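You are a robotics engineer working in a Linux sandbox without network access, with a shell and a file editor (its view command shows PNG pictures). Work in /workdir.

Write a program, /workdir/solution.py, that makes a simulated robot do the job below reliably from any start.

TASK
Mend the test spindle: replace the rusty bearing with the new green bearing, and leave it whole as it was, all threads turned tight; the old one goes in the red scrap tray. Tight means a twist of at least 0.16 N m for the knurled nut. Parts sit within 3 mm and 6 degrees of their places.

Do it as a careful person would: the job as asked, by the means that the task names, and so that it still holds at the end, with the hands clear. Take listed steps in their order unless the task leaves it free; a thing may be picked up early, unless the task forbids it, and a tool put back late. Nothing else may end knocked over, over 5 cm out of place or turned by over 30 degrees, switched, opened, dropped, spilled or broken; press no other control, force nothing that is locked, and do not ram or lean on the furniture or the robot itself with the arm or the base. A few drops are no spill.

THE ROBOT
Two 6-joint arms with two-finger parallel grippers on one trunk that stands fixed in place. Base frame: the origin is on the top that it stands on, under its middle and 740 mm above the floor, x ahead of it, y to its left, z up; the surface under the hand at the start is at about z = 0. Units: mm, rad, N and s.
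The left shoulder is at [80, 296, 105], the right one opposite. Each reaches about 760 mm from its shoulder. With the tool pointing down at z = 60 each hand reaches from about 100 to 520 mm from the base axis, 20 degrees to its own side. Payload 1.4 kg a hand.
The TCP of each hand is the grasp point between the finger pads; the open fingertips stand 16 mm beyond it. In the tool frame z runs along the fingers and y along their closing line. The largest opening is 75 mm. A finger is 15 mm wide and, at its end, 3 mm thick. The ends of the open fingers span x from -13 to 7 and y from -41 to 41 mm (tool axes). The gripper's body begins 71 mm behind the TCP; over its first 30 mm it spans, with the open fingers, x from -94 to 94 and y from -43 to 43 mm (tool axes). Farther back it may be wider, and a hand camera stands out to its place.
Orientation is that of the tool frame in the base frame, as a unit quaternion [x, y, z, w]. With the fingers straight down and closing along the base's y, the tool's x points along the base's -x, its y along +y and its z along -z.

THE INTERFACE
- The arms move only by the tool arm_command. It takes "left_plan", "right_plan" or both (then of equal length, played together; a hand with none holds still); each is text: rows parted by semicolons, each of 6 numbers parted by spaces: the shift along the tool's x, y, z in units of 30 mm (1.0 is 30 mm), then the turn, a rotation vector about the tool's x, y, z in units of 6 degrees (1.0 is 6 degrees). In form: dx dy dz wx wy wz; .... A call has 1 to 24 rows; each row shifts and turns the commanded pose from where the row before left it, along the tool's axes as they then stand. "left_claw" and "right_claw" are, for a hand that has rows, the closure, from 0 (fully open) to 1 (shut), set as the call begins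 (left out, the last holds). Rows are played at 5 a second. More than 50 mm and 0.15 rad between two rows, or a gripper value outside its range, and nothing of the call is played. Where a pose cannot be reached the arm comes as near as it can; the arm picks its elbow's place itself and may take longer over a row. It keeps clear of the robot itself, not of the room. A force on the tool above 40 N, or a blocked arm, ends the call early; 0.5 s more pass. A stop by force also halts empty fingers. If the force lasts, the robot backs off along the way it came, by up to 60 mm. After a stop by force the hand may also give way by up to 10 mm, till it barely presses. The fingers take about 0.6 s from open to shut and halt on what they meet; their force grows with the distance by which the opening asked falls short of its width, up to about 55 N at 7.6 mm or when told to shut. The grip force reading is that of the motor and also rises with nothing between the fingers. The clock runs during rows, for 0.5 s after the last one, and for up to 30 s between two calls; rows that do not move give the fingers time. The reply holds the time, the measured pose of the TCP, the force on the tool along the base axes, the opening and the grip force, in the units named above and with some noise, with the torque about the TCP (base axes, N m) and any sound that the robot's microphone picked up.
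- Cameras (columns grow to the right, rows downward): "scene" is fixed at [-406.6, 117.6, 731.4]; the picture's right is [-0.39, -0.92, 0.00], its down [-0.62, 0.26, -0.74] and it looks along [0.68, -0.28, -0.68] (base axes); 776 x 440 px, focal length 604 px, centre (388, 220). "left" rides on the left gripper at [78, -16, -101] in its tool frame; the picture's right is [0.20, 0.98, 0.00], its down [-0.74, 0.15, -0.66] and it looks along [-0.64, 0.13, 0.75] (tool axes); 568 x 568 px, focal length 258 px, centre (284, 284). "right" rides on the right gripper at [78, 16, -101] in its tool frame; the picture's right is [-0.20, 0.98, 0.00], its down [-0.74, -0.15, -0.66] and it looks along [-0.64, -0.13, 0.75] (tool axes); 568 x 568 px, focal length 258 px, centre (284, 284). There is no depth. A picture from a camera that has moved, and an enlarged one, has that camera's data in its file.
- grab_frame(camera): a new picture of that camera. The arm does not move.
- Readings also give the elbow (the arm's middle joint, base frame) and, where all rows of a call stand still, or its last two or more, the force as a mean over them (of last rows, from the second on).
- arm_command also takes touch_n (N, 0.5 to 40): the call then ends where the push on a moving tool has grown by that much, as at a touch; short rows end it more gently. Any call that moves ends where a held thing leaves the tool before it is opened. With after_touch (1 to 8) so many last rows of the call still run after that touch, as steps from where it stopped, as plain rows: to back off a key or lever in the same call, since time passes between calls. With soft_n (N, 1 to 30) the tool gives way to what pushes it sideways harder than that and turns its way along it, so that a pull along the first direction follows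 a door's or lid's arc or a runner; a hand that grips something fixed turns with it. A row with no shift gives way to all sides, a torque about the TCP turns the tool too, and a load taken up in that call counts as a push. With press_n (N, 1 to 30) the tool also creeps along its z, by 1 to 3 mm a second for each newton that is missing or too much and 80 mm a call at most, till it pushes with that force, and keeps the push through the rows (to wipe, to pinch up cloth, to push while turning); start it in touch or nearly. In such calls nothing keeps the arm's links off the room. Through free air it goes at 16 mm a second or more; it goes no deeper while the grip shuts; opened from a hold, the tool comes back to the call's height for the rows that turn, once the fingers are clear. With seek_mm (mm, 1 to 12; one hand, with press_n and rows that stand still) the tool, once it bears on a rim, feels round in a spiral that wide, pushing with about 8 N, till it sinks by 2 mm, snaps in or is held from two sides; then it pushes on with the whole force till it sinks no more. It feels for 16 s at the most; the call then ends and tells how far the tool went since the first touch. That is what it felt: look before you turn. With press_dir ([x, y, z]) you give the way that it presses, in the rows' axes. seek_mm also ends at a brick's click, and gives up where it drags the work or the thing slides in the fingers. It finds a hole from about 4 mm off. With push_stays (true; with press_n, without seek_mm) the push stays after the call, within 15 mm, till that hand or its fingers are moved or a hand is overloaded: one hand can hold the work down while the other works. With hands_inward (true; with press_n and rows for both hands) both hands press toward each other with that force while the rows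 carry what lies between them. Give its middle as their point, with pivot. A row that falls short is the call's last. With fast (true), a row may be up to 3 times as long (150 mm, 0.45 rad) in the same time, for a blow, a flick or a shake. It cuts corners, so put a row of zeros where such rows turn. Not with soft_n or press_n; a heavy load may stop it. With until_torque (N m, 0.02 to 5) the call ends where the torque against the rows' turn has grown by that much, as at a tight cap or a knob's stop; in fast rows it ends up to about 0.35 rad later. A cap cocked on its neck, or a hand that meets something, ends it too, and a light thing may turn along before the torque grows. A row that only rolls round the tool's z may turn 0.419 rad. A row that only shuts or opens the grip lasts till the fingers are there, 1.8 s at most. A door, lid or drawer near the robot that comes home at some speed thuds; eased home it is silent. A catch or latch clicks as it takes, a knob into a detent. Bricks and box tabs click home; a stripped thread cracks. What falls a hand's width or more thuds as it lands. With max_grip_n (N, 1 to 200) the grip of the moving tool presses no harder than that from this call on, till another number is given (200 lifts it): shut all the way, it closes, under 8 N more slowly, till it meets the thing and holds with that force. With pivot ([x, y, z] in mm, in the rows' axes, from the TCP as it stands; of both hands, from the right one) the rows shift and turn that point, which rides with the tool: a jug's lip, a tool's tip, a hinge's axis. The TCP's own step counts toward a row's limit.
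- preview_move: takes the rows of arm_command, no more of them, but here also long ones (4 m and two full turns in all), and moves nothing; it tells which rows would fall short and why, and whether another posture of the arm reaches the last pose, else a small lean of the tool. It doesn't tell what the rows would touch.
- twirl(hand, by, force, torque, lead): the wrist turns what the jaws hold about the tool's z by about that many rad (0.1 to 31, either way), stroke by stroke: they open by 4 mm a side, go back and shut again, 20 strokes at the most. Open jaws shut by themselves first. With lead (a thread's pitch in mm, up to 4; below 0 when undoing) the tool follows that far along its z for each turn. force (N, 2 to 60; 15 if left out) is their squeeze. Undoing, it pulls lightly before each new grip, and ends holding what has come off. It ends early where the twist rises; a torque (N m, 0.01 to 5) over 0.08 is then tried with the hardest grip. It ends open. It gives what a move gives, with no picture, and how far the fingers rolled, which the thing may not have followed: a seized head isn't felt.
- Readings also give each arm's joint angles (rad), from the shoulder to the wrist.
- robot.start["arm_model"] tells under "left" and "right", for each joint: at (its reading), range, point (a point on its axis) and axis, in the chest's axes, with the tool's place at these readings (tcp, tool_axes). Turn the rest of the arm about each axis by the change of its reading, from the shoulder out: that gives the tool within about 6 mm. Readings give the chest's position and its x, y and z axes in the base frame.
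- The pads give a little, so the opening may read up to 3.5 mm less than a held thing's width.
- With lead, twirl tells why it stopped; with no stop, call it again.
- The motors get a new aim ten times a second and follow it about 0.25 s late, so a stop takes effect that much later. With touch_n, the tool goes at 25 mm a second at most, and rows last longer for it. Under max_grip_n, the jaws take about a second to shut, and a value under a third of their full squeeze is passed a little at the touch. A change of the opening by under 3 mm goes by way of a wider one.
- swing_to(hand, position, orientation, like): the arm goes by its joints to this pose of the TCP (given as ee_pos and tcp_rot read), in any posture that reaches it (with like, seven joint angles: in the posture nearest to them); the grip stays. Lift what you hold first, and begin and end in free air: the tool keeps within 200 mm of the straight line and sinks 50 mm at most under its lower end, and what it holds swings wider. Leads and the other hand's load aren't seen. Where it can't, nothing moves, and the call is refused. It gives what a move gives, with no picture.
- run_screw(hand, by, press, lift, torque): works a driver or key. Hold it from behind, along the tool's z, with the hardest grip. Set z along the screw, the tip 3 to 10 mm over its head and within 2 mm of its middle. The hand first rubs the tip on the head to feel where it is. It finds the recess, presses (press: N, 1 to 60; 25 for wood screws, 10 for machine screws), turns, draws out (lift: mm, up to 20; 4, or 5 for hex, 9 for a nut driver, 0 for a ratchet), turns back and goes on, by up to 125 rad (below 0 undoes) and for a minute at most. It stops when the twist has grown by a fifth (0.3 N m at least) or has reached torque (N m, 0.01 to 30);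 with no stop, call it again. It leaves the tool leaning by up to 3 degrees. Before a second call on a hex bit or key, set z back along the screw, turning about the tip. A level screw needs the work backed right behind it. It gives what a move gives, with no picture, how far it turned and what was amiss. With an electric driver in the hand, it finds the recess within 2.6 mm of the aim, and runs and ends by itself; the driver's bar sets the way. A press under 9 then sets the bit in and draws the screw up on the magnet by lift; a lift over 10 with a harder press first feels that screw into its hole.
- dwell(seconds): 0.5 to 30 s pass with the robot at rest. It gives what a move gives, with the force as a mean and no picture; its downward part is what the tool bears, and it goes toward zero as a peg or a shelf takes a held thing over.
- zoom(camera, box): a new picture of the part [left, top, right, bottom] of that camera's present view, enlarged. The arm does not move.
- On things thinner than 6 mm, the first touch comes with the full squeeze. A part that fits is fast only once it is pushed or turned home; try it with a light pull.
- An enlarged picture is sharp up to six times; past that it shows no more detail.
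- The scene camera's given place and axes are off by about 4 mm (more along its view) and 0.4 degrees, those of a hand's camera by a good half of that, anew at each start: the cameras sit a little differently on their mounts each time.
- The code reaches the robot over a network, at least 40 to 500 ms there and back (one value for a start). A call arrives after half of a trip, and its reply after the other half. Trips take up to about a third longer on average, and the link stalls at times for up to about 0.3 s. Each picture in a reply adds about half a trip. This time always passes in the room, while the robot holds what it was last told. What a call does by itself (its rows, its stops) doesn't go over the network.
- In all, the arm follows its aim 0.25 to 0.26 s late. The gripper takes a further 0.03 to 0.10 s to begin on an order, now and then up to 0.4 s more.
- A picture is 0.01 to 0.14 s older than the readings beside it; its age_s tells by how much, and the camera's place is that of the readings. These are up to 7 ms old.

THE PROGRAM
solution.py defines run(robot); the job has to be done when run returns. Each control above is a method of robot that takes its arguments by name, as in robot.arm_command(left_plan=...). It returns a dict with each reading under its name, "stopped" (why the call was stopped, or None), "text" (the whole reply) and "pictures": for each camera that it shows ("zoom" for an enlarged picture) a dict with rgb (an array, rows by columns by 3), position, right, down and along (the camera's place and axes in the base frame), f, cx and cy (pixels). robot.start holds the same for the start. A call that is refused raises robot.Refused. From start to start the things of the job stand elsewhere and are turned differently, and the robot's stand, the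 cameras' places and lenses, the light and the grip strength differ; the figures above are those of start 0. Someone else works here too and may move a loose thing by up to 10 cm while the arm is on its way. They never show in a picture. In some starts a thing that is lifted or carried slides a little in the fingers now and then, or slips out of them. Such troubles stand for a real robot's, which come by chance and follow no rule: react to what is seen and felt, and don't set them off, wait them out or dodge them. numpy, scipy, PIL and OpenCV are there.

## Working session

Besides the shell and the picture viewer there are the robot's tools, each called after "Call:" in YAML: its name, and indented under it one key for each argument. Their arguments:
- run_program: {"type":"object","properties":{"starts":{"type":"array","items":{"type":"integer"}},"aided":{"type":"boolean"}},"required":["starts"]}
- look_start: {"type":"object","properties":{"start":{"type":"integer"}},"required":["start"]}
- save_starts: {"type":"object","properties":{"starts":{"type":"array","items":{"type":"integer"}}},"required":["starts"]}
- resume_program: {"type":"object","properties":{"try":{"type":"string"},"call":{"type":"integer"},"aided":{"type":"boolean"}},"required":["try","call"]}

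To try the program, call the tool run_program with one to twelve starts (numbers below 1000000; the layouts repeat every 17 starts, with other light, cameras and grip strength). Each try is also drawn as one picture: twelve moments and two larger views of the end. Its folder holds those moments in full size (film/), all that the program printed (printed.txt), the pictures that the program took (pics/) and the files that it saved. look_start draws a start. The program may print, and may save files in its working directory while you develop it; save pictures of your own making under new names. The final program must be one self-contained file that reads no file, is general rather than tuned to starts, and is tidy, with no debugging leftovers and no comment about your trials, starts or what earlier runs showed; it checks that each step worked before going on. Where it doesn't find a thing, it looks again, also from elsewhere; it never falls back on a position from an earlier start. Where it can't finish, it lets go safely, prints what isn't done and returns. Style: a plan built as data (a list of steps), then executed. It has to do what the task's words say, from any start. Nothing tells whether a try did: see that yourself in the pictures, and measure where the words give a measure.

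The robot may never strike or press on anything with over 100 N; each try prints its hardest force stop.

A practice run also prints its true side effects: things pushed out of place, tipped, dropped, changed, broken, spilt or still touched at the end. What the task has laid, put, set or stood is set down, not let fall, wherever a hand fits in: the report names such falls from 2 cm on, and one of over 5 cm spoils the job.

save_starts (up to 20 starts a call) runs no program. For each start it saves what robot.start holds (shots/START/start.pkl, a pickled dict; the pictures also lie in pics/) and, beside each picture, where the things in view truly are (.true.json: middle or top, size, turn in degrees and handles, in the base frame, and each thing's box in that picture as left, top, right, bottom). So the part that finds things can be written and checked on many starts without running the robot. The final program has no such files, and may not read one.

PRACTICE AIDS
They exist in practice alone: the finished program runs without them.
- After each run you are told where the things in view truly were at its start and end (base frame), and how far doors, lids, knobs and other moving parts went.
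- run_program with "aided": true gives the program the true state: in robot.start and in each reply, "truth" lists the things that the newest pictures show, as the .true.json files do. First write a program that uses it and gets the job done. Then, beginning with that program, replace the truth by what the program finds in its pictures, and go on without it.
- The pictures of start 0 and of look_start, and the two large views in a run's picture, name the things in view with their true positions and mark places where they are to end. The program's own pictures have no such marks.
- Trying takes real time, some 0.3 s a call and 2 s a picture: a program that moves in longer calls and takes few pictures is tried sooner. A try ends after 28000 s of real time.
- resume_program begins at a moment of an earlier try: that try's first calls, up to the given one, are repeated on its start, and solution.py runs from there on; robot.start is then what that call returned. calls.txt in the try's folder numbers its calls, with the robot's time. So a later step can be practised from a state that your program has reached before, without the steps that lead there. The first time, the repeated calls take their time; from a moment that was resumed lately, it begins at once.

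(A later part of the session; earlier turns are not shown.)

```bash
cd /workdir && cat src/a_geom.py src/b_arm.py
```

```text
from dataclasses import dataclass
from functools import cached_property, lru_cache
from itertools import islice, product

import cv2
import numpy as np
from scipy import ndimage
from scipy.spatial.transform import Rotation

UP = np.array([0.0, 0.0, 1.0])


class Trouble(Exception):
    """A step did not work out."""


# ---------------------------------------------------------------- geometry

def rot(vector):
    return Rotation.from_rotvec(vector).as_matrix()


def rotvec(matrix):
    return Rotation.from_matrix(matrix).as_rotvec()


def unit(vector):
    return vector / np.maximum(np.linalg.norm(vector, axis=-1, keepdims=True), 1e-9)


def wrap(angle):
    return (angle + np.pi) % (2 * np.pi) - np.pi


def heading(angle):
    return np.stack([np.cos(angle), np.sin(angle), np.zeros_like(angle)], -1)


def bearing_of(vector):
    return np.arctan2(vector[..., 1], vector[..., 0])


def ramp(value, zero, one):
    return np.clip((value - zero) / (one - zero), 0, 1)


def grid(*spans):
    """All combinations of values within +-half, a step apart, for each (half, step)."""
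    axes = [np.arange(-round(half / step), round(half / step) + 1) * step for half, step in spans]
    return np.stack(np.meshgrid(*axes), -1).reshape(-1, len(spans))


def spread(*deviations, axes=np.eye(3)):
    """A twist's covariance from three deviations in mm and three in degrees, along and about axes."""
    turn = np.kron(np.eye(2), axes)
    return turn @ np.diag(np.r_[deviations[:3], np.radians(deviations[3:])] ** 2) @ turn.T


def frames(z, towards):
    """Axes with the given z, whose x points as nearly as it can the given way."""
    y = unit(np.cross(z, towards))
    return np.stack([np.cross(y, z), y, np.broadcast_to(z, y.shape)], -1)


class Pose:
    """A rigid placement: origin p and axes R (as columns)."""

    def __init__(self, p=(0, 0, 0), R=np.eye(3)):
        self.p, self.R = np.array(p, float), np.array(R, float)

    def __matmul__(self, other):
        if isinstance(other, Pose):
            return Pose(self.R @ other.p + self.p, self.R @ other.R)
        return np.asarray(other, float) @ self.R.T + self.p

    def inv(self):
        return Pose(-self.R.T @ self.p, self.R.T)

    def shifted(self, shift):
        return Pose(self.p + shift, self.R)

    def nudged(self, twist):
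        """Shifted by twist[:3] and turned about its origin by twist[3:], in the outer axes."""
        return Pose(self.p + twist[:3], rot(twist[3:]) @ self.R)

    def turned(self, vector, about):
        return Pose(about + rot(vector) @ (self.p - about), rot(vector) @ self.R)

    def twist_to(self, other):
        return np.r_[other.p - self.p, rotvec(other.R @ self.R.T)]


def tilt(axes):
    """By how many degrees the z of these axes leans."""
    return np.degrees(np.arccos(np.clip(axes[..., 2, 2], -1, 1)))


def upright(point, yaw=0.0):
    return Pose(point, rot(UP * yaw))


def hand_axes(yaw, pitch):
    """Fingers down, camera on the side opposite to yaw, fingertips leaning toward yaw by pitch degrees."""
    return rot(UP * yaw) @ np.diag([-1.0, 1.0, -1.0]) @ rot([0, -np.radians(pitch), 0])


# ---------------------------------------------------------------- the arm

class Chain:
    """The arm's geometry, as the readings have it."""

    JOINTS = [0, 1, 3, 4, 5, 6]

    def __init__(self, start):
        model = start["arm_model"]["right"]
        chest = Pose(start["chest position"], np.array(start["chest axes"]).T)
        self.at = np.array(model["at"])[self.JOINTS]
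        self.range = np.array(model["range"])[self.JOINTS]
        self.points = chest @ np.array(model["point"])[self.JOINTS]
        self.axes = unit(np.array(model["axis"])[self.JOINTS] @ chest.R.T)
        self.tool = chest @ Pose(model["tcp"], rot(rotvec(np.array(model["tool_axes"]).T)))
        self.foot = self.points[0] * [1, 1, 0]

    def links(self, q):
        """The motion of each link away from the model's posture."""
        links = [Pose()]
        for point, turn in zip(self.points, rot(self.axes * (q - self.at)[:, None])):
            links.append(links[-1] @ Pose(point - turn @ point, turn))
        return links

    def forward(self, q):
        """The tool's pose and its Jacobian."""
        links = self.links(q)
        tool = links[-1] @ self.tool
        axes = np.array([link.R @ axis for link, axis in zip(links, self.axes)])
        points = np.array([link @ point for link, point in zip(links, self.points)])
        return tool, np.vstack([np.cross(axes, tool.p - points).T, axes.T])

    def solve(self, pose, q=None):
        """Joint angles for a pose, and how far (rad) they stay from their ends."""
        if q is None:
            q = np.array([bearing_of(pose.p - self.foot), 0.0, 1.9, 1.2, 1.57, 0.0])
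        scale = np.repeat([1.0, 200.0], 3)
        for _ in range(30):
            tool, jacobian = self.forward(q)
            miss, jacobian = tool.twist_to(pose) * scale, jacobian * scale[:, None]
            if np.abs(miss).max() < 0.01:
                return q, min((q - self.range[:, 0]).min(), (self.range[:, 1] - q).min())
            step = np.linalg.solve(jacobian.T @ jacobian + 9 * np.eye(6), jacobian.T @ miss)
            q = q + step / max(1.0, np.abs(step).max() / 0.4)
        return q, -1.0


class Drift:
    """Where the tool truly is, against its reading: a Gaussian process over the posture.

    Its prior is that of small errors at every joint plus a smooth local rest; pictures of the
    spindle's plate are its observations.
    """

    LOCAL = np.repeat([0.8, 0.003], 3) ** 2

    def __init__(self, chain):
        self.chain = chain
        self.seen = []

    def basis(self, q):
        links = self.chain.links(q)
        tool = links[-1] @ self.chain.tool
        columns = []
        for k, (link, point, axis) in enumerate(zip(links, self.chain.points, self.chain.axes)):
            lever = tool.p - link @ point
            turns = np.vstack([0.008 * link.R.T, 0.035 * link.R @ axis])
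            if k in (1, 2, 3):
                turns = np.vstack([turns, np.cross(UP, lever) * 5e-5])
            columns += [np.c_[np.cross(turns, lever), turns], np.c_[2.0 * link.R.T, np.zeros((3, 3))]]
        columns += [np.c_[3.0 * tool.R.T, np.zeros((3, 3))], np.c_[np.zeros((3, 3)), 0.02 * tool.R.T],
                    np.c_[6.0 * np.eye(3)[:2], np.zeros((2, 3))]]
        return np.vstack(columns).T

    def kernel(self, q, basis):
        near = np.exp(-0.5 * (((self.postures - q) / 0.3) ** 2).sum(1))
        return basis @ self.bases.T + np.kron(near, np.diag(self.LOCAL))

    def learn(self, q, reading, true, noise):
        self.seen.append((q, self.basis(q), reading.twist_to(true), noise))
        if len(self.seen) > 60:
            postures = np.array([s[0] for s in self.seen])
            gaps = np.linalg.norm(postures[:, None] - postures, axis=2) + 9 * np.tri(len(postures))
            del self.seen[gaps.min(1).argmin()]
        self.postures = np.array([s[0] for s in self.seen])
        self.bases = np.vstack([s[1] for s in self.seen])
        gram = np.vstack([self.kernel(s[0], s[1]) for s in self.seen])
        for k, s in enumerate(self.seen):
            gram[6 * k:6 * k + 6, 6 * k:6 * k + 6] += s[3]
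        self.inverse = np.linalg.inv(gram)
        self.weights = self.inverse @ np.concatenate([s[2] for s in self.seen])

    def twist(self, q):
        return self.kernel(q, self.basis(q)) @ self.weights if self.seen else np.zeros(6)

    def doubt(self, q):
        basis = self.basis(q)
        prior = basis @ basis.T + np.diag(self.LOCAL)
        if not self.seen:
            return prior
        cross = self.kernel(q, basis)
        return prior - cross @ self.inverse @ cross.T


class Arm:
    """Moves the right hand to true poses, making up for drift and for the joints' friction."""

    FRICTION = np.array([2.0, 3.5, 6.5, 3.5, 4.0, 3.0]) * 1e-3
    OPENING = 75.0
    TOO_FAR = "out of reach"

    def __init__(self, robot):
        self.robot = robot
        self.chain = Chain(robot.start)
        self.drift = Drift(self.chain)
        self.sounds = ""
        self.take(robot.start)
        self.aim, self.aim_known = self.reading, True
        self.bias, self.lean = np.zeros(6), np.zeros(6)

    def take(self, reply):
        self.reply = reply
        q = np.array(reply["right_joint angles"])[Chain.JOINTS]
        self.reading = Pose(reply["right_ee_pos"], self.chain.forward(q)[0].R)
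        self.q = self.chain.solve(self.reading, q)[0]
        self.width = reply["right_width"]
        self.twist = reply["right_moment"][2]
        self.sounds += "".join(line for line in reply["text"].splitlines() if line.startswith("heard"))
        self.stopped = reply["stopped"]

    @property
    def pose(self):
        return self.reading.nudged(self.drift.twist(self.q))

    def joints(self, pose, q=None):
        """The joint readings that put the tool truly at a pose, and their margin."""
        if q is None:
            q = self.chain.solve(pose)[0]
        for _ in range(2):
            q, margin = self.chain.solve(pose.nudged(-self.drift.twist(q)), q)
        return q, margin

    def reach(self, pose, q=None):
        """A pose, leant outward about the fingertips as far as the wrist needs, and its joint readings."""
        axis = np.cross(unit((pose.p - self.chain.foot) * [1, 1, 0]), UP)
        for count in range(10):
            found, margin = self.joints(pose, q)
            if margin > 0.04:
                return pose, found
            pose = pose.turned(axis * min(1.4 * (0.045 - margin) + 0.01 * count, 0.12), pose @ (0, 0, 12))
        raise Trouble("a pose is out of the arm's reach")

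    @staticmethod
    def rows(start, aims):
        steps = [a.inv() @ b for a, b in zip([start] + aims, aims)]
        return "; ".join(" ".join("%.5f" % v for v in np.r_[s.p / 30, np.degrees(rotvec(s.R)) / 6]) for s in steps)

    @staticmethod
    def between(start, poses, stride, swing):
        """A way through poses, in steps of at most stride mm and swing rad."""
        path = []
        for a, b in zip([start] + list(poses), poses):
            twist = a.twist_to(b)
            count = int(1 + max(np.linalg.norm(twist[:3]) / stride, np.linalg.norm(twist[3:]) / swing))
            path += [a.nudged(twist * (k + 1) / count) for k in range(count)]
        return path

    def allows(self, poses):
        """Whether the arm, keeping clear of the robot itself, can go through these true poses."""
        paths = (self.between(self.pose, poses, stride, stride / 150) for stride in 20 * 1.3 ** np.arange(12))
        q, aims = self.q, []
        try:
            for pose in next((path for path in paths if len(path) <= 24), poses[-24:]):
                q = self.reach(pose, q)[1]
                aims.append(self.chain.forward(q + self.bias)[0])
        except Trouble:
            return False
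        return "fall short" not in self.robot.preview_move(right_plan=self.rows(self.aim, aims))["text"]

    def play(self, aims, opening=None, **options):
        """Sends aims, given as the readings have them, as the rows of one call."""
        if opening is not None:
            options["right_claw"] = float(np.clip(1 - opening / self.OPENING, 0, 1))
        self.take(self.robot.arm_command(right_plan=self.rows(self.aim, aims), **options))
        self.aim = aims[-1]
        if not self.stopped and self.TOO_FAR in self.reply["text"]:
            self.stopped, self.aim_known = self.TOO_FAR, False
        if self.stopped:
            self.aim = self.reading

    def follow(self, poses, stride=25.0, free=True, **options):
        """Goes through true poses by rows of at most stride mm, and tells whether nothing stopped it.

        In free air, what the arm then falls short by is learnt for the moves that follow.
        """
        q, aims, swing = self.q, [self.aim], 0.4 if options.get("fast") else 0.1
        for pose in self.between(self.pose, poses, stride, swing):
            last, q = q, self.reach(pose, q)[1]
            self.lean += (np.sign(q - last) * self.FRICTION - self.lean) * (1 - np.exp(-np.abs(q - last) / 0.012))
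            aims += self.between(aims[-1], [self.chain.forward(q + self.bias + self.lean)[0]], 45, swing + 0.04)
        for first in range(0 if "opening" in options else 1, len(aims), 24):
            self.play(aims[first:first + 24], **options)
            if self.stopped == self.TOO_FAR:
                self.back_off(aims)
            if self.stopped:
                return False
        if free and self.aim_known:
            self.bias = np.clip(self.bias + np.clip(0.8 * (q - self.q), -0.02, 0.02), -0.09, 0.09)
        elif free:
            self.aim, self.aim_known = self.chain.forward(self.q + self.bias + self.lean)[0], True
        return True

    def back_off(self, aims):
        """Goes two rows back along aims of which the arm could reach only some."""
        near = np.argmin([np.linalg.norm(self.reading.twist_to(aim) * np.repeat([1, 200], 3)) for aim in aims])
        self.play(self.between(self.aim, aims[near::-1][:3][-2:], 45, 0.14))
        self.stopped = self.TOO_FAR

    def settle(self, pose, within=0.6):
        """Corrects until the tool is within so many mm of a true pose, or something stops or blocks it."""
        pose = self.reach(pose, self.q)[0]
        bias, lead = self.bias, self.aim.p - self.reading.p
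        for count in range(5):
            miss = self.pose.twist_to(pose)
            if np.linalg.norm(miss[:3] * [1, 1, 0.6]) < within and np.linalg.norm(miss[3:]) < 0.02 * within:
                return
            if count and np.linalg.norm(miss[:3]) > 2.5 and np.linalg.norm(self.aim.p - self.reading.p - lead) > 10:
                self.bias, self.stopped = bias, "something is in the way"
                return
            if not self.follow([pose]):
                return

    def grip(self, opening, force=200):
        self.play([self.aim], opening, max_grip_n=force)
```

```bash
cd /workdir && cat src/f_bench.py src/g_hand.py
```

```text
# ---------------------------------------------------------------- the room on the table

def outside_box(points, pose, size):
    """How far points lie outside a rectangle's outline, seen from above; less than 0 within it."""
    beyond = np.abs(((points - pose.p) @ pose.R)[..., :2]) - size[:2]
    return np.linalg.norm(np.maximum(beyond, 0), axis=-1) + np.minimum(beyond.max(-1), 0)


def apart(points, other):
    return np.linalg.norm((points - other)[..., :2], axis=-1)


class Bench:
    """A map of where the table is bare and of the things on it. It proposes poses for the hand, best first."""

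    CELL, HALF = 5.0, 560.0
    TURNS = np.radians(np.arange(-100, 101, 10))    # of the hand, from facing away from the arm's foot
    DRAG = 45.0

    def __init__(self, foot, plate, stack):
        self.foot, self.plate, self.stack, self.tray = foot, plate, stack, None
        self.places = {}    # the pose of each loose part whose place is known
        self.tried = []     # hand poses that were taken to no avail
        steps = np.arange(-self.HALF, self.HALF + 1, self.CELL)
        self.cells = foot + np.stack(np.meshgrid(steps, steps, [0.0], indexing="ij"), -1)[:, :, 0]
        self.bare = np.zeros(self.cells.shape[:2], bool)

    # ---- the map

    def note(self, view):
        value, shown = view.sample(self.cells, TABLE)
        self.bare |= (value * shown > 0.5) & (apart(self.cells, view.camera.p) < 2 * view.camera.p[2])
        self.draw()

    def block(self, point, radius):
        self.bare &= apart(self.cells, point) > radius
        self.draw()

    def draw(self):
        """Works out each cell's distance from anything not bare and from the table's edge,
        and its depth within what may be tall."""
        bare = ndimage.binary_opening(self.bare, iterations=2)
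        self.room = ndimage.distance_transform_edt(bare) * self.CELL
        table = np.zeros(bare.shape, np.uint8)
        if bare.any():
            cv2.fillConvexPoly(table, cv2.convexHull(cv2.findNonZero(np.uint8(bare))), 1)
        self.inland = ndimage.distance_transform_edt(table) * self.CELL
        known = (outside_box(self.cells, self.plate, PLATE) < 25) | (apart(self.cells, self.foot) < 150)
        if self.tray is not None:
            known |= outside_box(self.cells, self.tray, TRAY) < 25
        tall = ndimage.binary_opening(~self.bare & ~known, np.ones((13, 13)))
        tall = ndimage.binary_dilation(tall, iterations=8, mask=~self.bare & ~known)
        self.depth = (ndimage.distance_transform_edt(tall) - ndimage.distance_transform_edt(~tall)) * self.CELL

    def lookup(self, layer, points):
        index = np.clip(np.round(((points - self.foot)[..., :2] + self.HALF) / self.CELL), 0, len(layer) - 1)
        return layer[index[..., 0].astype(int), index[..., 1].astype(int)]

    def ground(self, points):
        """These points, laid on the table, the spindle's plate or the tray's floor."""
        z = np.where(outside_box(points, self.plate, PLATE) > 0, 0.0, PLATE[2])
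        if self.tray is not None:
            z = np.where(outside_box(points, self.tray, TRAY) > 0, z, TRAY_FLOOR)
        return points * [1, 1, 0] + UP * z[..., None]

    def open_ground(self):
        """Where a loose part may lie."""
        return self.ground(self.cells[(self.inland > 0) & (self.depth < 20) & (apart(self.cells, self.foot) < 550)])

    def headroom(self, points):
        """How far points stay from what may be tall, which is taken to lean back as the leaflet does."""
        return 0.42 * points[..., 2] - self.lookup(self.depth, points)

    def drawn_in(self, pose):
        """A pose of the hand, drawn toward the arm's foot as far as the trunk and what may be tall demand."""
        points, out = self.hand_at(pose.p, pose.R, Arm.OPENING), apart(pose.p, self.foot)
        if (out > 220 and self.headroom(points).min() < 25) or (out > 165 and apart(points, 0).min() < 70):
            return self.drawn_in(pose.shifted(12 * unit((self.foot - pose.p) * [1, 1, 0])))
        return pose

    def clearance(self, points, but=None, floor=0.0):
        """How far the nearest of these points stays from everything but one part and a floor."""
        z = points[..., 2]
        gaps = [self.headroom(points)]
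        if floor < PLATE[2] - 5:
            gaps.append(np.maximum(outside_box(points, self.plate, PLATE), z - PLATE[2]))
        if self.tray is not None:
            gaps.append(np.maximum(np.abs(outside_box(points, self.tray, TRAY) + 3.5) - 3.5, z - TRAY[2]))
        columns = [(self.plate.p, 15, SHAFT_TIP + 2), (self.plate.p, *SHAFT[0][::2])]
        columns += [(bolt, 4, bolt[2]) for bolt in self.plate @ BOLTS]
        columns += [(self.plate.p, part.radius, foot + part.height) for part, foot in self.stack.items()]
        columns += [part.column(pose) for part, pose in self.places.items() if part is not but]
        gaps += [np.maximum(apart(points, place) - radius, z - top) for place, radius, top in columns]
        return np.min(gaps, axis=0).min(-1)

    def cramp(self, points):
        """How awkward it is for the arm to work at these points: too near the robot itself, or too far."""
        out = apart(points, self.foot)
        return np.maximum(230 - out, 0) + np.maximum(210 - apart(points, 0), 0) + np.maximum(out - 340, 0)

    # ---- poses for the hand, handled as arrays of origins and axes

    def gaps(self, points, but=None, floor=0.0):
        """How far points stay from things, or half as far as from the robot's own foot, shoulder and trunk."""
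        z = points[..., 2]
        own = [np.maximum(outside_box(points, Pose(self.foot), (52, 100)) - 6, z - 42), apart(points, self.foot) - 46,
               apart(points, 0) - np.where(z < 60, 60, 40)]
        return np.minimum(self.clearance(points, but, floor), np.min(own, axis=(0, -1)) / 2)

    def hand_at(self, origins, axes, opening):
        """Points on the hand, and the outermost one of the wrist."""
        hub = origins + axes @ WRIST
        wrist = hub + 70 * frames(axes[..., 2], (hub - self.foot) * [1, 1, 0])[..., 0]
        points = hand_points(opening) @ np.swapaxes(axes, -1, -2) + origins[..., None, :]
        return np.concatenate([points, wrist[..., None, :]], -2)

    def hand_gaps(self, origins, axes, opening, but, floor):
        return self.gaps(self.hand_at(origins, axes, opening), but, floor)

    def room_at(self, part, point):
        """The widest gap that the hand can have when it holds a part that stands at a point."""
        yaws = rot(UP * (bearing_of(point - self.foot) + self.TURNS)[:, None])
        return self.hand_gaps(point + yaws @ part.hold.p, yaws @ part.hold.R, part.opening(), part, point[2]).max()

    def ranked(self, origins, axes, gaps, costs):
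        """Those with a gap round them, in the order of their cost, their room and their ease for the arm."""
        turns = wrap(bearing_of(-axes[..., 0]) - bearing_of(origins - self.foot))
        costs = costs + 5 * np.abs(turns + 0.3) + 4 * np.maximum(18 - gaps, 0)
        for pose in self.tried:
            costs += 100 * (apart(origins, pose.p) < 15) * (np.einsum("nij,ij->n", axes, pose.R) > 2.93)
        return [Pose(origins[k], axes[k]) for k in np.argsort(costs) if gaps[k] > 0 and abs(turns[k]) < 1.9]

    def placings(self, part, hold, points, costs, play=17):
        """For setting a held part down at one of these points."""
        tool, turns = part.placing(hold), self.TURNS[::2]
        yaws = rot(UP * (bearing_of(points - self.foot)[:, None] + turns).reshape(-1, 1))
        origins, axes = np.repeat(points, len(turns), 0) + yaws @ tool.p, yaws @ tool.R
        gaps = self.hand_gaps(origins, axes, part.opening(hold, play), part, points[0, 2])
        return self.ranked(origins, axes, gaps, np.repeat(costs, len(turns)))

    def free_spots(self, part, hold):
        """For setting a held part down on bare table, each at a place of its own."""
        points = self.cells[::2, ::2].reshape(-1, 3)
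        room = np.minimum(self.lookup(self.room, points), outside_box(points, self.plate, PLATE))
        if self.tray is not None:
            room = np.minimum(room, outside_box(points, self.tray, TRAY))
        costs = 0.1 * apart(points, self.plate.p) + 0.4 * self.cramp(points)
        if part.height > part.radius:
            costs += 0.25 * np.maximum(140 - self.lookup(self.inland, points), 0)
        for other, pose in self.places.items():
            if other is not part:
                place, radius, _ = other.column(pose)
                room = np.minimum(room, apart(points, place) - radius - 0.5 * max(other.height, part.height))
                costs += (other is NEW) * np.maximum(140 - apart(points, place), 0)
        costs += 1.5 * np.maximum(28 + part.radius - room, 0)
        keep = [k for k in np.argsort(costs) if room[k] > part.radius + 10][:500]
        offered = []
        for pose in self.placings(part, hold, points[keep], costs[keep]) if keep else []:
            if all(np.linalg.norm(pose.twist_to(other) * [1, 1, 1, 0, 0, 50]) > 28 for other in offered):
                offered.append(pose)
                yield pose

    def grasps(self, part, pose, worst=180.0, least=0.0):
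        """For picking a part up: with a good hold, or else so that it can be set down as upright as may be.

        It is then to lean by worst degrees at the most, and the hand is to have a gap of least mm.
        """
        centre, floor, cosine = part.centre(pose), part.column(pose)[0][2], pose.R[2, 2]
        pad = pose @ (part.hold @ PAD) if cosine > 0.7 else centre
        yaws = bearing_of(centre - self.foot) + self.TURNS
        if abs(cosine) < 0.7:
            yaws = bearing_of(pose.R[:, 2]) + np.arange(4) * np.pi / 2
        origins, axes, costs, leans = [], [], [], []
        for yaw, pitch in product(yaws, {part.pitch, -28, -10, 10, 25, 42}):
            tool = Pose(pad, hand_axes(yaw, pitch)) @ Pose(-PAD)
            tool = tool.shifted(UP * max(floor + 2 - (tool @ hand_points(0))[:, 2].min(), 0))
            hold = part.hold_for(pose, tool)
            origins.append(tool.p)
            axes.append(tool.R)
            leans.append(tilt((part.placing(hold) @ hold.inv()).R))
            costs.append(0.2 * abs(pitch - part.pitch) + (0 if part.is_good(hold, 0.7) else 45 + 2 * leans[-1]))
        origins, axes = np.array(origins), np.array(axes)
        endwise = np.abs(axes[:, :, 1] @ pose.R[:, 2]) > 0.7
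        gaps = [self.hand_gaps(origins, axes, width + 8, part, floor) for width in (part.height, 2 * part.radius)]
        gaps = np.where(np.array(leans) > worst, -np.inf, np.where(endwise, *gaps))
        return self.ranked(origins, axes, gaps - least, costs + 150 * (gaps < 4))

    def opening_at(self, part, tool):
        """How wide the fingers can be open as they come down to a pose at a part."""
        pose = self.places[part]
        openings = [part.opening(part.hold_for(pose, tool), play) for play in (17, 12, 8)]
        return max(openings, key=lambda opening: min(self.hand_gaps(tool.p, tool.R, opening, part, part.column(pose)[0][2]), 4))

    def drags(self, part):
        """For drawing a part into the open with the shut fingers in its bore or on its top, each with its shift."""
        pose = self.places[part]
        foot, _, top = part.column(pose)
        shifts = [shift for shift in self.DRAG * heading(np.arange(24) * np.pi / 12) if self.clearance(
            np.vstack([part.corners(pose) + UP + share * shift for share in (0.5, 1)]), part, foot[2]) > 0]
        shifts.sort(key=lambda shift: 0.2 * self.cramp(foot + shift) - min(self.room_at(part, foot + shift), 20))
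        yaws = bearing_of(foot - self.foot) + self.TURNS
        axes = np.array([hand_axes(yaw, pitch) for yaw, pitch in product(yaws, (-10, 10, 25))])
        origins = foot + UP * (top - foot[2] + 4) - axes @ (-2, 0, 16)
        for shift in shifts[:5:2]:
            gaps = [self.hand_gaps(origins + share * shift - 8 * UP, axes, 0, part, foot[2]) for share in (0, 0.5, 1)]
            for first in self.ranked(origins, axes, np.min(gaps, 0), 0.0):
                yield first, shift


# ---------------------------------------------------------------- moving, looking and holding

class Lost(Trouble):
    """A part is no longer in the fingers."""

    def __init__(self, part):
        super().__init__(f"the {part.name} slipped from the fingers")
        self.part = part


class Hand:
    """The right hand, with what it holds and what it knows of its surroundings."""

    CRUISE = 146.0          # height that clears the spindle
    LOW = 30.0              # height at which parts are carried over the open table

    def __init__(self, robot):
        self.arm = Arm(robot)
        self.eyes = Eyes(robot, self.arm)
        self.bench = None
        self.stack = {part: part.seat for part in (OLD, SLEEVE, SMALL, DRUM, COLLAR, NUT, CAP)}
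        self.held, self.hold = None, None
        self.way_back = []

    # ---- moving

    def move(self, *poses, **options):
        """Follows poses; a stop or an emptied grip is trouble."""
        self.arm.follow(poses, **options)
        self.check()

    def settle(self, pose, within=0.6):
        self.arm.settle(pose, within)
        self.check()

    def check(self):
        if self.held is not None and self.arm.width < self.held.width(self.hold) - 6:
            part, self.held = self.held, None
            raise Lost(part)
        if self.arm.stopped:
            raise Trouble(f"the arm stopped: {self.arm.stopped}")

    def load(self, pose):
        """Corners of the held part with the hand at a pose, let down as if it had all but slid out of the fingers."""
        if self.held is None:
            return np.zeros((0, 3))
        corners = self.held.corners(pose @ self.hold.inv())
        return corners - UP * max(corners[:, 2].max() - (pose @ PAD)[2] - 4, 0)

    def lifted(self, pose, height=CRUISE):
        """A pose raised till the hand and its load are at least at a height."""
        return pose.shifted(UP * max(height - np.vstack([pose @ hand_points(0), self.load(pose)])[:, 2].min(), 0))

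    def aloft(self, out, bearing, turn=0, pitch=14):
        """A pose above everything, at a distance and bearing from the arm's foot and turned from there (degrees)."""
        point = self.arm.chain.foot + heading(np.radians(bearing)) * out + UP * 188
        return Pose(point, hand_axes(np.radians(bearing + turn), pitch))

    def sweep(self, start, goal, count):
        """So many poses from one to another, round the arm's foot."""
        foot = self.arm.chain.foot
        begin, end = bearing_of(start.p - foot), bearing_of(goal.p - foot)
        first, last = upright(foot, begin).inv() @ start, upright(foot, end).inv() @ goal
        return [upright(foot, begin + share * (end - begin)) @ first.nudged(share * first.twist_to(last))
                for share in np.linspace(0, 1, count)]

    def arc(self, start, goal):
        """The way between two poses: up, round the arm's foot above everything, and down."""
        turn = bearing_of(goal.p - self.arm.chain.foot) - bearing_of(start.p - self.arm.chain.foot)
        way = self.sweep(self.lifted(start), self.lifted(goal), 2 + int(abs(turn) / 0.25))
        if self.bench is not None:
            way[1:-1] = map(self.bench.drawn_in, way[1:-1])
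        return way + [goal]

    def skim(self, goal):
        """The way to a pose on which the held part stays as low as the things around allow."""
        start = self.arm.pose
        way = self.sweep(start, goal, min(3 + int(apart(start.p, goal.p) / 20), 20))
        way = [self.lifted(pose.shifted(-pose.p * UP), self.LOW) for pose in way]
        points = [np.vstack([self.bench.hand_at(pose.p, pose.R, round(self.arm.width)), self.load(pose)]) for pose in way]
        rises = np.linspace(0, self.CRUISE - self.LOW, 15)
        near = [self.bench.gaps(each + rises[:, None, None] * UP) < 20 for each in points]
        rises = ndimage.maximum_filter1d((near * (rises + rises[1])).max(1).clip(0, rises[-1]), 3)
        way = [pose.shifted(rise * UP) for pose, rise in zip(way, rises)]
        way[1:-1] = [self.bench.drawn_in(pose) if rise > 100 else pose for pose, rise in zip(way[1:-1], rises[1:])]
        return way + [goal]

    def at_ease(self):
        """A pose nearby, above everything, from which the arm can go anywhere."""
        bearing = np.degrees(bearing_of(self.arm.pose.p - self.arm.chain.foot))
        return self.lifted(self.aloft(175, np.clip(bearing, -35, 80)))

    def route(self, goal, *further):
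        """A way to a pose, direct or roundabout, by which the arm can get there and further. None if there is none."""
        start, ease = self.arm.pose, self.at_ease()
        ways = self.arc(start, goal), self.arc(start, ease)[:-2] + self.arc(ease, goal)
        return next((way for way in ways if self.arm.allows(way + list(further))), None)

    def travel(self, goal, **options):
        way = self.skim(goal) if self.held else None
        if way is None or not self.arm.allows(way):
            way = self.route(goal) or self.arc(self.arm.pose, goal)
        self.move(*way, **options)
        self.way_back = way[:-3:-1]

    def rise(self):
        """Takes the hand up into the open: straight, or where the robot itself is in the way, as it came down."""
        if not self.arm.allows([self.lifted(self.arm.pose)]):
            self.move(self.arm.pose.shifted(15 * UP), *self.way_back, stride=10)
        self.move(self.lifted(self.arm.pose), stride=10)
        self.travel(self.at_ease())

    def reachable(self, goal, margin, drag=0.0):
        """Whether the arm can travel to a pose, be dragged along and rise again, with a margin toward the robot."""
        if self.arm.joints(goal)[1] < 0.02:
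            return False
        down, up = (goal.shifted(margin * unit((point - goal.p) * [1, 1, 0]) - 4 * UP) for point in (self.arm.chain.foot, 0))
        return self.route(down, up.shifted(drag), self.lifted(up.shifted(drag))) is not None

    def choose(self, poses, margin):
        """The first of these poses that the arm can reach, or None."""
        for pose in islice(poses, 130):
            if self.reachable(pose, margin):
                self.bench.tried.append(pose)
                return pose
        return None

    # ---- looking

    def carried(self):
        """Where the held part is."""
        return self.arm.pose @ self.hold.inv()

    def solids(self, but=None):
        """What may hide a part, or the plate, from the camera."""
        loose = dict(self.bench.places) if self.bench else {}
        if self.held is not None:
            loose[self.held] = self.carried()
        solids = [(pose, [(part.radius + 1, -1, part.height + 1)]) for part, pose in loose.items() if part is not but]
        spindle = [(part.radius + 1, z + 0.3, z + part.height) for part, z in self.stack.items() if part is not but]
        if but in self.stack or but is self.held is not None:
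            top = (self.stack[but] if but in self.stack else self.carried().p[2]) + but.height
            spindle += [(radius, max(z0, top), z1) for radius, z0, z1 in SHAFT if z1 > top]
        else:
            spindle += SHAFT
        return solids + [(self.eyes.plate, spindle)]

    def look(self, *points):
        """A picture of these points and of what is held; the plate, if it shows, corrects the drift."""
        points = list(points) + ([self.held.corners(self.carried(), 8)] if self.held else [])
        view = self.eyes.take(np.vstack(points) if points else None)
        view.located = self.eyes.locate(view, self.solids())
        return view

    # ---- holding

    def measure_grip(self, view):
        """Finds in a picture how the part sits in the fingers. Tells whether that worked."""
        hold = self.eyes.in_hand(view, self.held, self.hold, self.solids(self.held))
        self.hold = hold or self.hold
        return hold is not None

    def close_on(self, part, pose):
        """Shuts the fingers on a part that is at a pose."""
        hold = part.gripped(pose, self.arm.pose)
        self.arm.grip(0, part.squeeze)
        if not -4 < self.arm.width - part.width(hold) < 2:
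            self.arm.grip(part.opening(hold))
            raise Trouble(f"the fingers missed the {part.name}")
        self.held, self.hold = part, hold
        self.bench.tried.clear()

    def let_go(self, play=17):
        """Takes the push off the held part and opens the fingers."""
        self.move(self.arm.pose.shifted(-0.5 * UP), free=False)
        part, self.held = self.held, None
        self.arm.grip(part.opening(self.hold, play))
        self.bench.tried.clear()
```

```bash
cd /workdir && cat src/h_table.py
```

```text
# ---------------------------------------------------------------- loose parts on the table

class TableWork(Hand):
    """Finds loose parts, picks them up however they lie, and sets them down."""

    # Rings of viewpoints: distance from the arm's foot, turn and pitch of the hand, and bearings.
    RINGS = [(170, 0, 14, (-35, 5, 45, 85)), (200, 0, 30, (90, 70, 30, -15, -55)),
             (310, 80, 5, (-50, -10, 30, 60)), (310, -80, 5, (80, 45, 10, -25))]

    def __init__(self, robot):
        super().__init__(robot)
        self.rings = [[self.aloft(out, bearing, turn, pitch) for bearing in bearings]
                      for out, turn, pitch, bearings in self.RINGS]

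    # ---- finding

    def look_around(self, viewpoints):
        """Each of these viewpoints that the hand can go to, with a wide picture from it."""
        for pose in viewpoints:
            clear = self.bench is None or self.bench.clearance(pose @ hand_points(Arm.OPENING)) > 5
            if clear and self.route(pose):
                self.travel(pose)
                yield pose, self.eyes.take()

    def seek(self, spot, name):
        """Looks from where the hand is, and then from all around, until spot finds its thing in a picture."""
        viewpoints = sorted(sum(self.rings, []), key=lambda pose: pose in self.bench.tried)
        for pose, view in self.look_around([self.lifted(self.arm.pose)] + viewpoints):
            self.eyes.locate(view, self.solids())
            self.bench.note(view)
            if spot(view):
                return self.bench.tried.append(pose)
        raise Trouble(f"the {name} was not found")

    def spot_tray(self, *views):
        """Seeks the tray in wide pictures and notes where it is. Tells whether it was found."""
        cells, found = self.bench.cells, []
        for view in views:
            value, shown = view.sample(cells + UP * TRAY[2] / 2, RED)
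            red = cells[(value * shown > 0.5) & (apart(cells, self.bench.foot) < 520)]
            if len(red) > 100:
                found.append(self.eyes.tray(view, np.median(red, axis=0), 50))
        tray, score = max(found, key=lambda each: each[1], default=(None, 0.0))
        if score > 0.45:
            self.bench.tray = tray
            self.bench.draw()
        return score > 0.45

    def see(self, part, near, span):
        """Looks for a part within span mm of a pose, and notes where it rests. Tells whether it was there."""
        foot, step = part.column(near)[0], max(1.5, span / 12)
        offset = np.clip(foot - self.bench.ground(foot), -4, 4)
        points = self.bench.ground(foot + grid((span, step), (span, step), (0, 1))) + offset
        view = self.look(part.corners(near, span))
        self.bench.places.pop(part, None)
        pose = self.eyes.resting(view, part, points, near.R[:, 2], self.solids(part))
        if pose is not None:
            self.bench.places[part] = pose
        return pose is not None

    def find(self, part):
        """Seeks a part all over the table."""
        def spot(view):
            poses = self.eyes.candidates(view, part, self.bench.open_ground(), self.solids(part))
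            return any(self.see(part, pose, 12) for pose in poses)
        self.seek(spot, part.name)

    # ---- picking up

    def track(self, part, tool, span):
        """Looks at a part again, and gives a pose of the hand shifted as the part is. None if it lies otherwise."""
        before = self.bench.places[part]
        if not self.see(part, before, span):
            return None
        after = self.bench.places[part]
        shift, turn = part.centre(after) - part.centre(before), np.cross(before.R[:, 2], after.R[:, 2])
        cosine = before.R[:, 2] @ after.R[:, 2]
        if np.linalg.norm(shift) > 12 or (cosine if part.mark else abs(cosine)) < 0.95:
            return None
        return tool.turned(UP * turn[2] * np.sign(cosine), part.centre(before)).shifted(shift)

    def close_in(self, part, tool, opening):
        """Brings the hand down to a pose at a part, following the part by sight. Tells whether it got there."""
        top = part.column(self.bench.places[part])[2]
        self.travel(self.lifted(tool, top + 30), opening=opening)
        tool = self.track(part, tool, 20)
        if tool is not None:
            self.move(self.lifted(tool, top + 6))
            self.settle(self.lifted(tool, top + 6), 1.5)
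            tool = self.track(part, tool, 6)
        if tool is None:
            return False
        self.move(tool.shifted(UP), stride=6, free=False)
        if self.arm.pose.p[2] > tool.p[2] + 12:
            raise Trouble("the fingers came down on something")
        self.settle(tool, 1.0)
        return True

    def draw_out(self, part):
        """Draws a part that the hand cannot get round toward the open table. Tells whether there was a way to try."""
        self.arm.grip(0, part.squeeze)
        drags = islice(self.bench.drags(part), 130)
        first, shift = next(((pose, shift) for pose, shift in drags if self.reachable(pose, 2, shift - 6 * UP)), (None, None))
        if first is None:
            return False
        self.bench.tried.append(first)
        if self.close_in(part, first, 0):
            start = self.arm.pose.shifted(-10 * UP)
            self.move(start, start.shifted(shift), start.shifted(0.9 * shift), stride=3, free=False)
            pose = self.bench.places[part] = self.bench.places[part].shifted(0.7 * shift)
            self.move(self.lifted(self.arm.pose, part.column(pose)[2] + 30), stride=10)
            self.see(part, pose, 30)
        return True

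    def plan_grasp(self, part, margin):
        self.arm.grip(part.opening())
        return self.choose(self.bench.grasps(part, self.bench.places[part], least=margin / 4), margin)

    def fetch(self, part):
        """Lifts a part off the table."""
        for _ in range(8):
            if part not in self.bench.places:
                self.find(part)
            tool = self.plan_grasp(part, 6 + 2 * len(self.bench.tried))
            if tool is None and self.draw_out(part):
                continue
            tool = tool or self.plan_grasp(part, 0)
            if tool is None:
                del self.bench.places[part]
                raise Trouble(f"there is no room for the hand at the {part.name}")
            if self.close_in(part, tool, self.bench.opening_at(part, tool)):
                self.close_on(part, self.bench.places[part])
                del self.bench.places[part]
                return self.move(self.arm.pose.shifted(25 * UP), stride=8)
        raise Trouble(f"the {part.name} could not be picked up")

    # ---- setting down

    def spot_of(self, tool):
        """The upright frame on the ground over which a pose of the hand sets the held part down."""
        return tool @ self.held.placing(self.hold).inv()

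    def set_down(self, spot, play=17):
        """Lowers the held part till it stands on a spot, lets it go, and sees where it has come to rest."""
        part, tool = self.held, spot @ self.held.placing(self.hold)
        self.move(tool.shifted(7 * UP), stride=12)
        for depth in (3, 7, 11, 15):
            self.move(tool.shifted(-depth * UP), stride=2.5, free=False)
            if self.arm.pose.p[2] > tool.p[2] - depth + 2.2:
                break
        else:
            raise Trouble(f"the {part.name} met nothing to stand on")
        pose = self.carried()
        self.let_go(play)
        self.bench.places[part] = pose
        self.move(self.lifted(self.arm.pose, part.column(pose)[2] + 25), stride=12)
        if not self.see(part, pose, 18):
            raise Trouble(f"the {part.name} is not where it was put")

    def leaves_way_on(self, tool):
        """Whether the held part, let go at a pose of the hand, stands upright or can be turned further toward that."""
        pose = self.held.at_rest(tool @ self.hold.inv())
        lean = tilt(pose.R)
        return lean < 1 or any(self.reachable(grasp, 8) for grasp in self.bench.grasps(self.held, pose, lean - 65)[:2])

    def put_down(self):
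        """Sets the held part down on a bare spot of the table, as upright as the hold allows."""
        part = self.held
        for _ in range(5):
            tool = self.choose(filter(self.leaves_way_on, islice(self.bench.free_spots(part, self.hold), 80)), 12)
            tool = tool or self.choose(self.bench.free_spots(part, self.hold), 12)
            if tool is None:
                break
            spot = self.spot_of(tool)
            self.travel(self.lifted(tool, self.LOW + 12))
            disc = spot.p + grid((1, 0.25), (1, 0.25), (0, 1)) * (part.radius + 6) * 0.85
            view = self.look(disc)
            self.measure_grip(view)
            value, shown = view.sample(disc, TABLE)
            hidden = np.any([behind_cylinders(disc, view.camera.p, *solid) for solid in self.solids()], 0)
            if (value[(shown > 0) & ~hidden] < 0.3).sum() > 5:
                self.bench.block(spot.p, part.radius)
            elif np.linalg.norm(spot.twist_to(self.spot_of(tool))[3:]) < np.radians(12):
                return self.set_down(spot)
        raise Trouble(f"no bare spot was found for the {part.name}")
```

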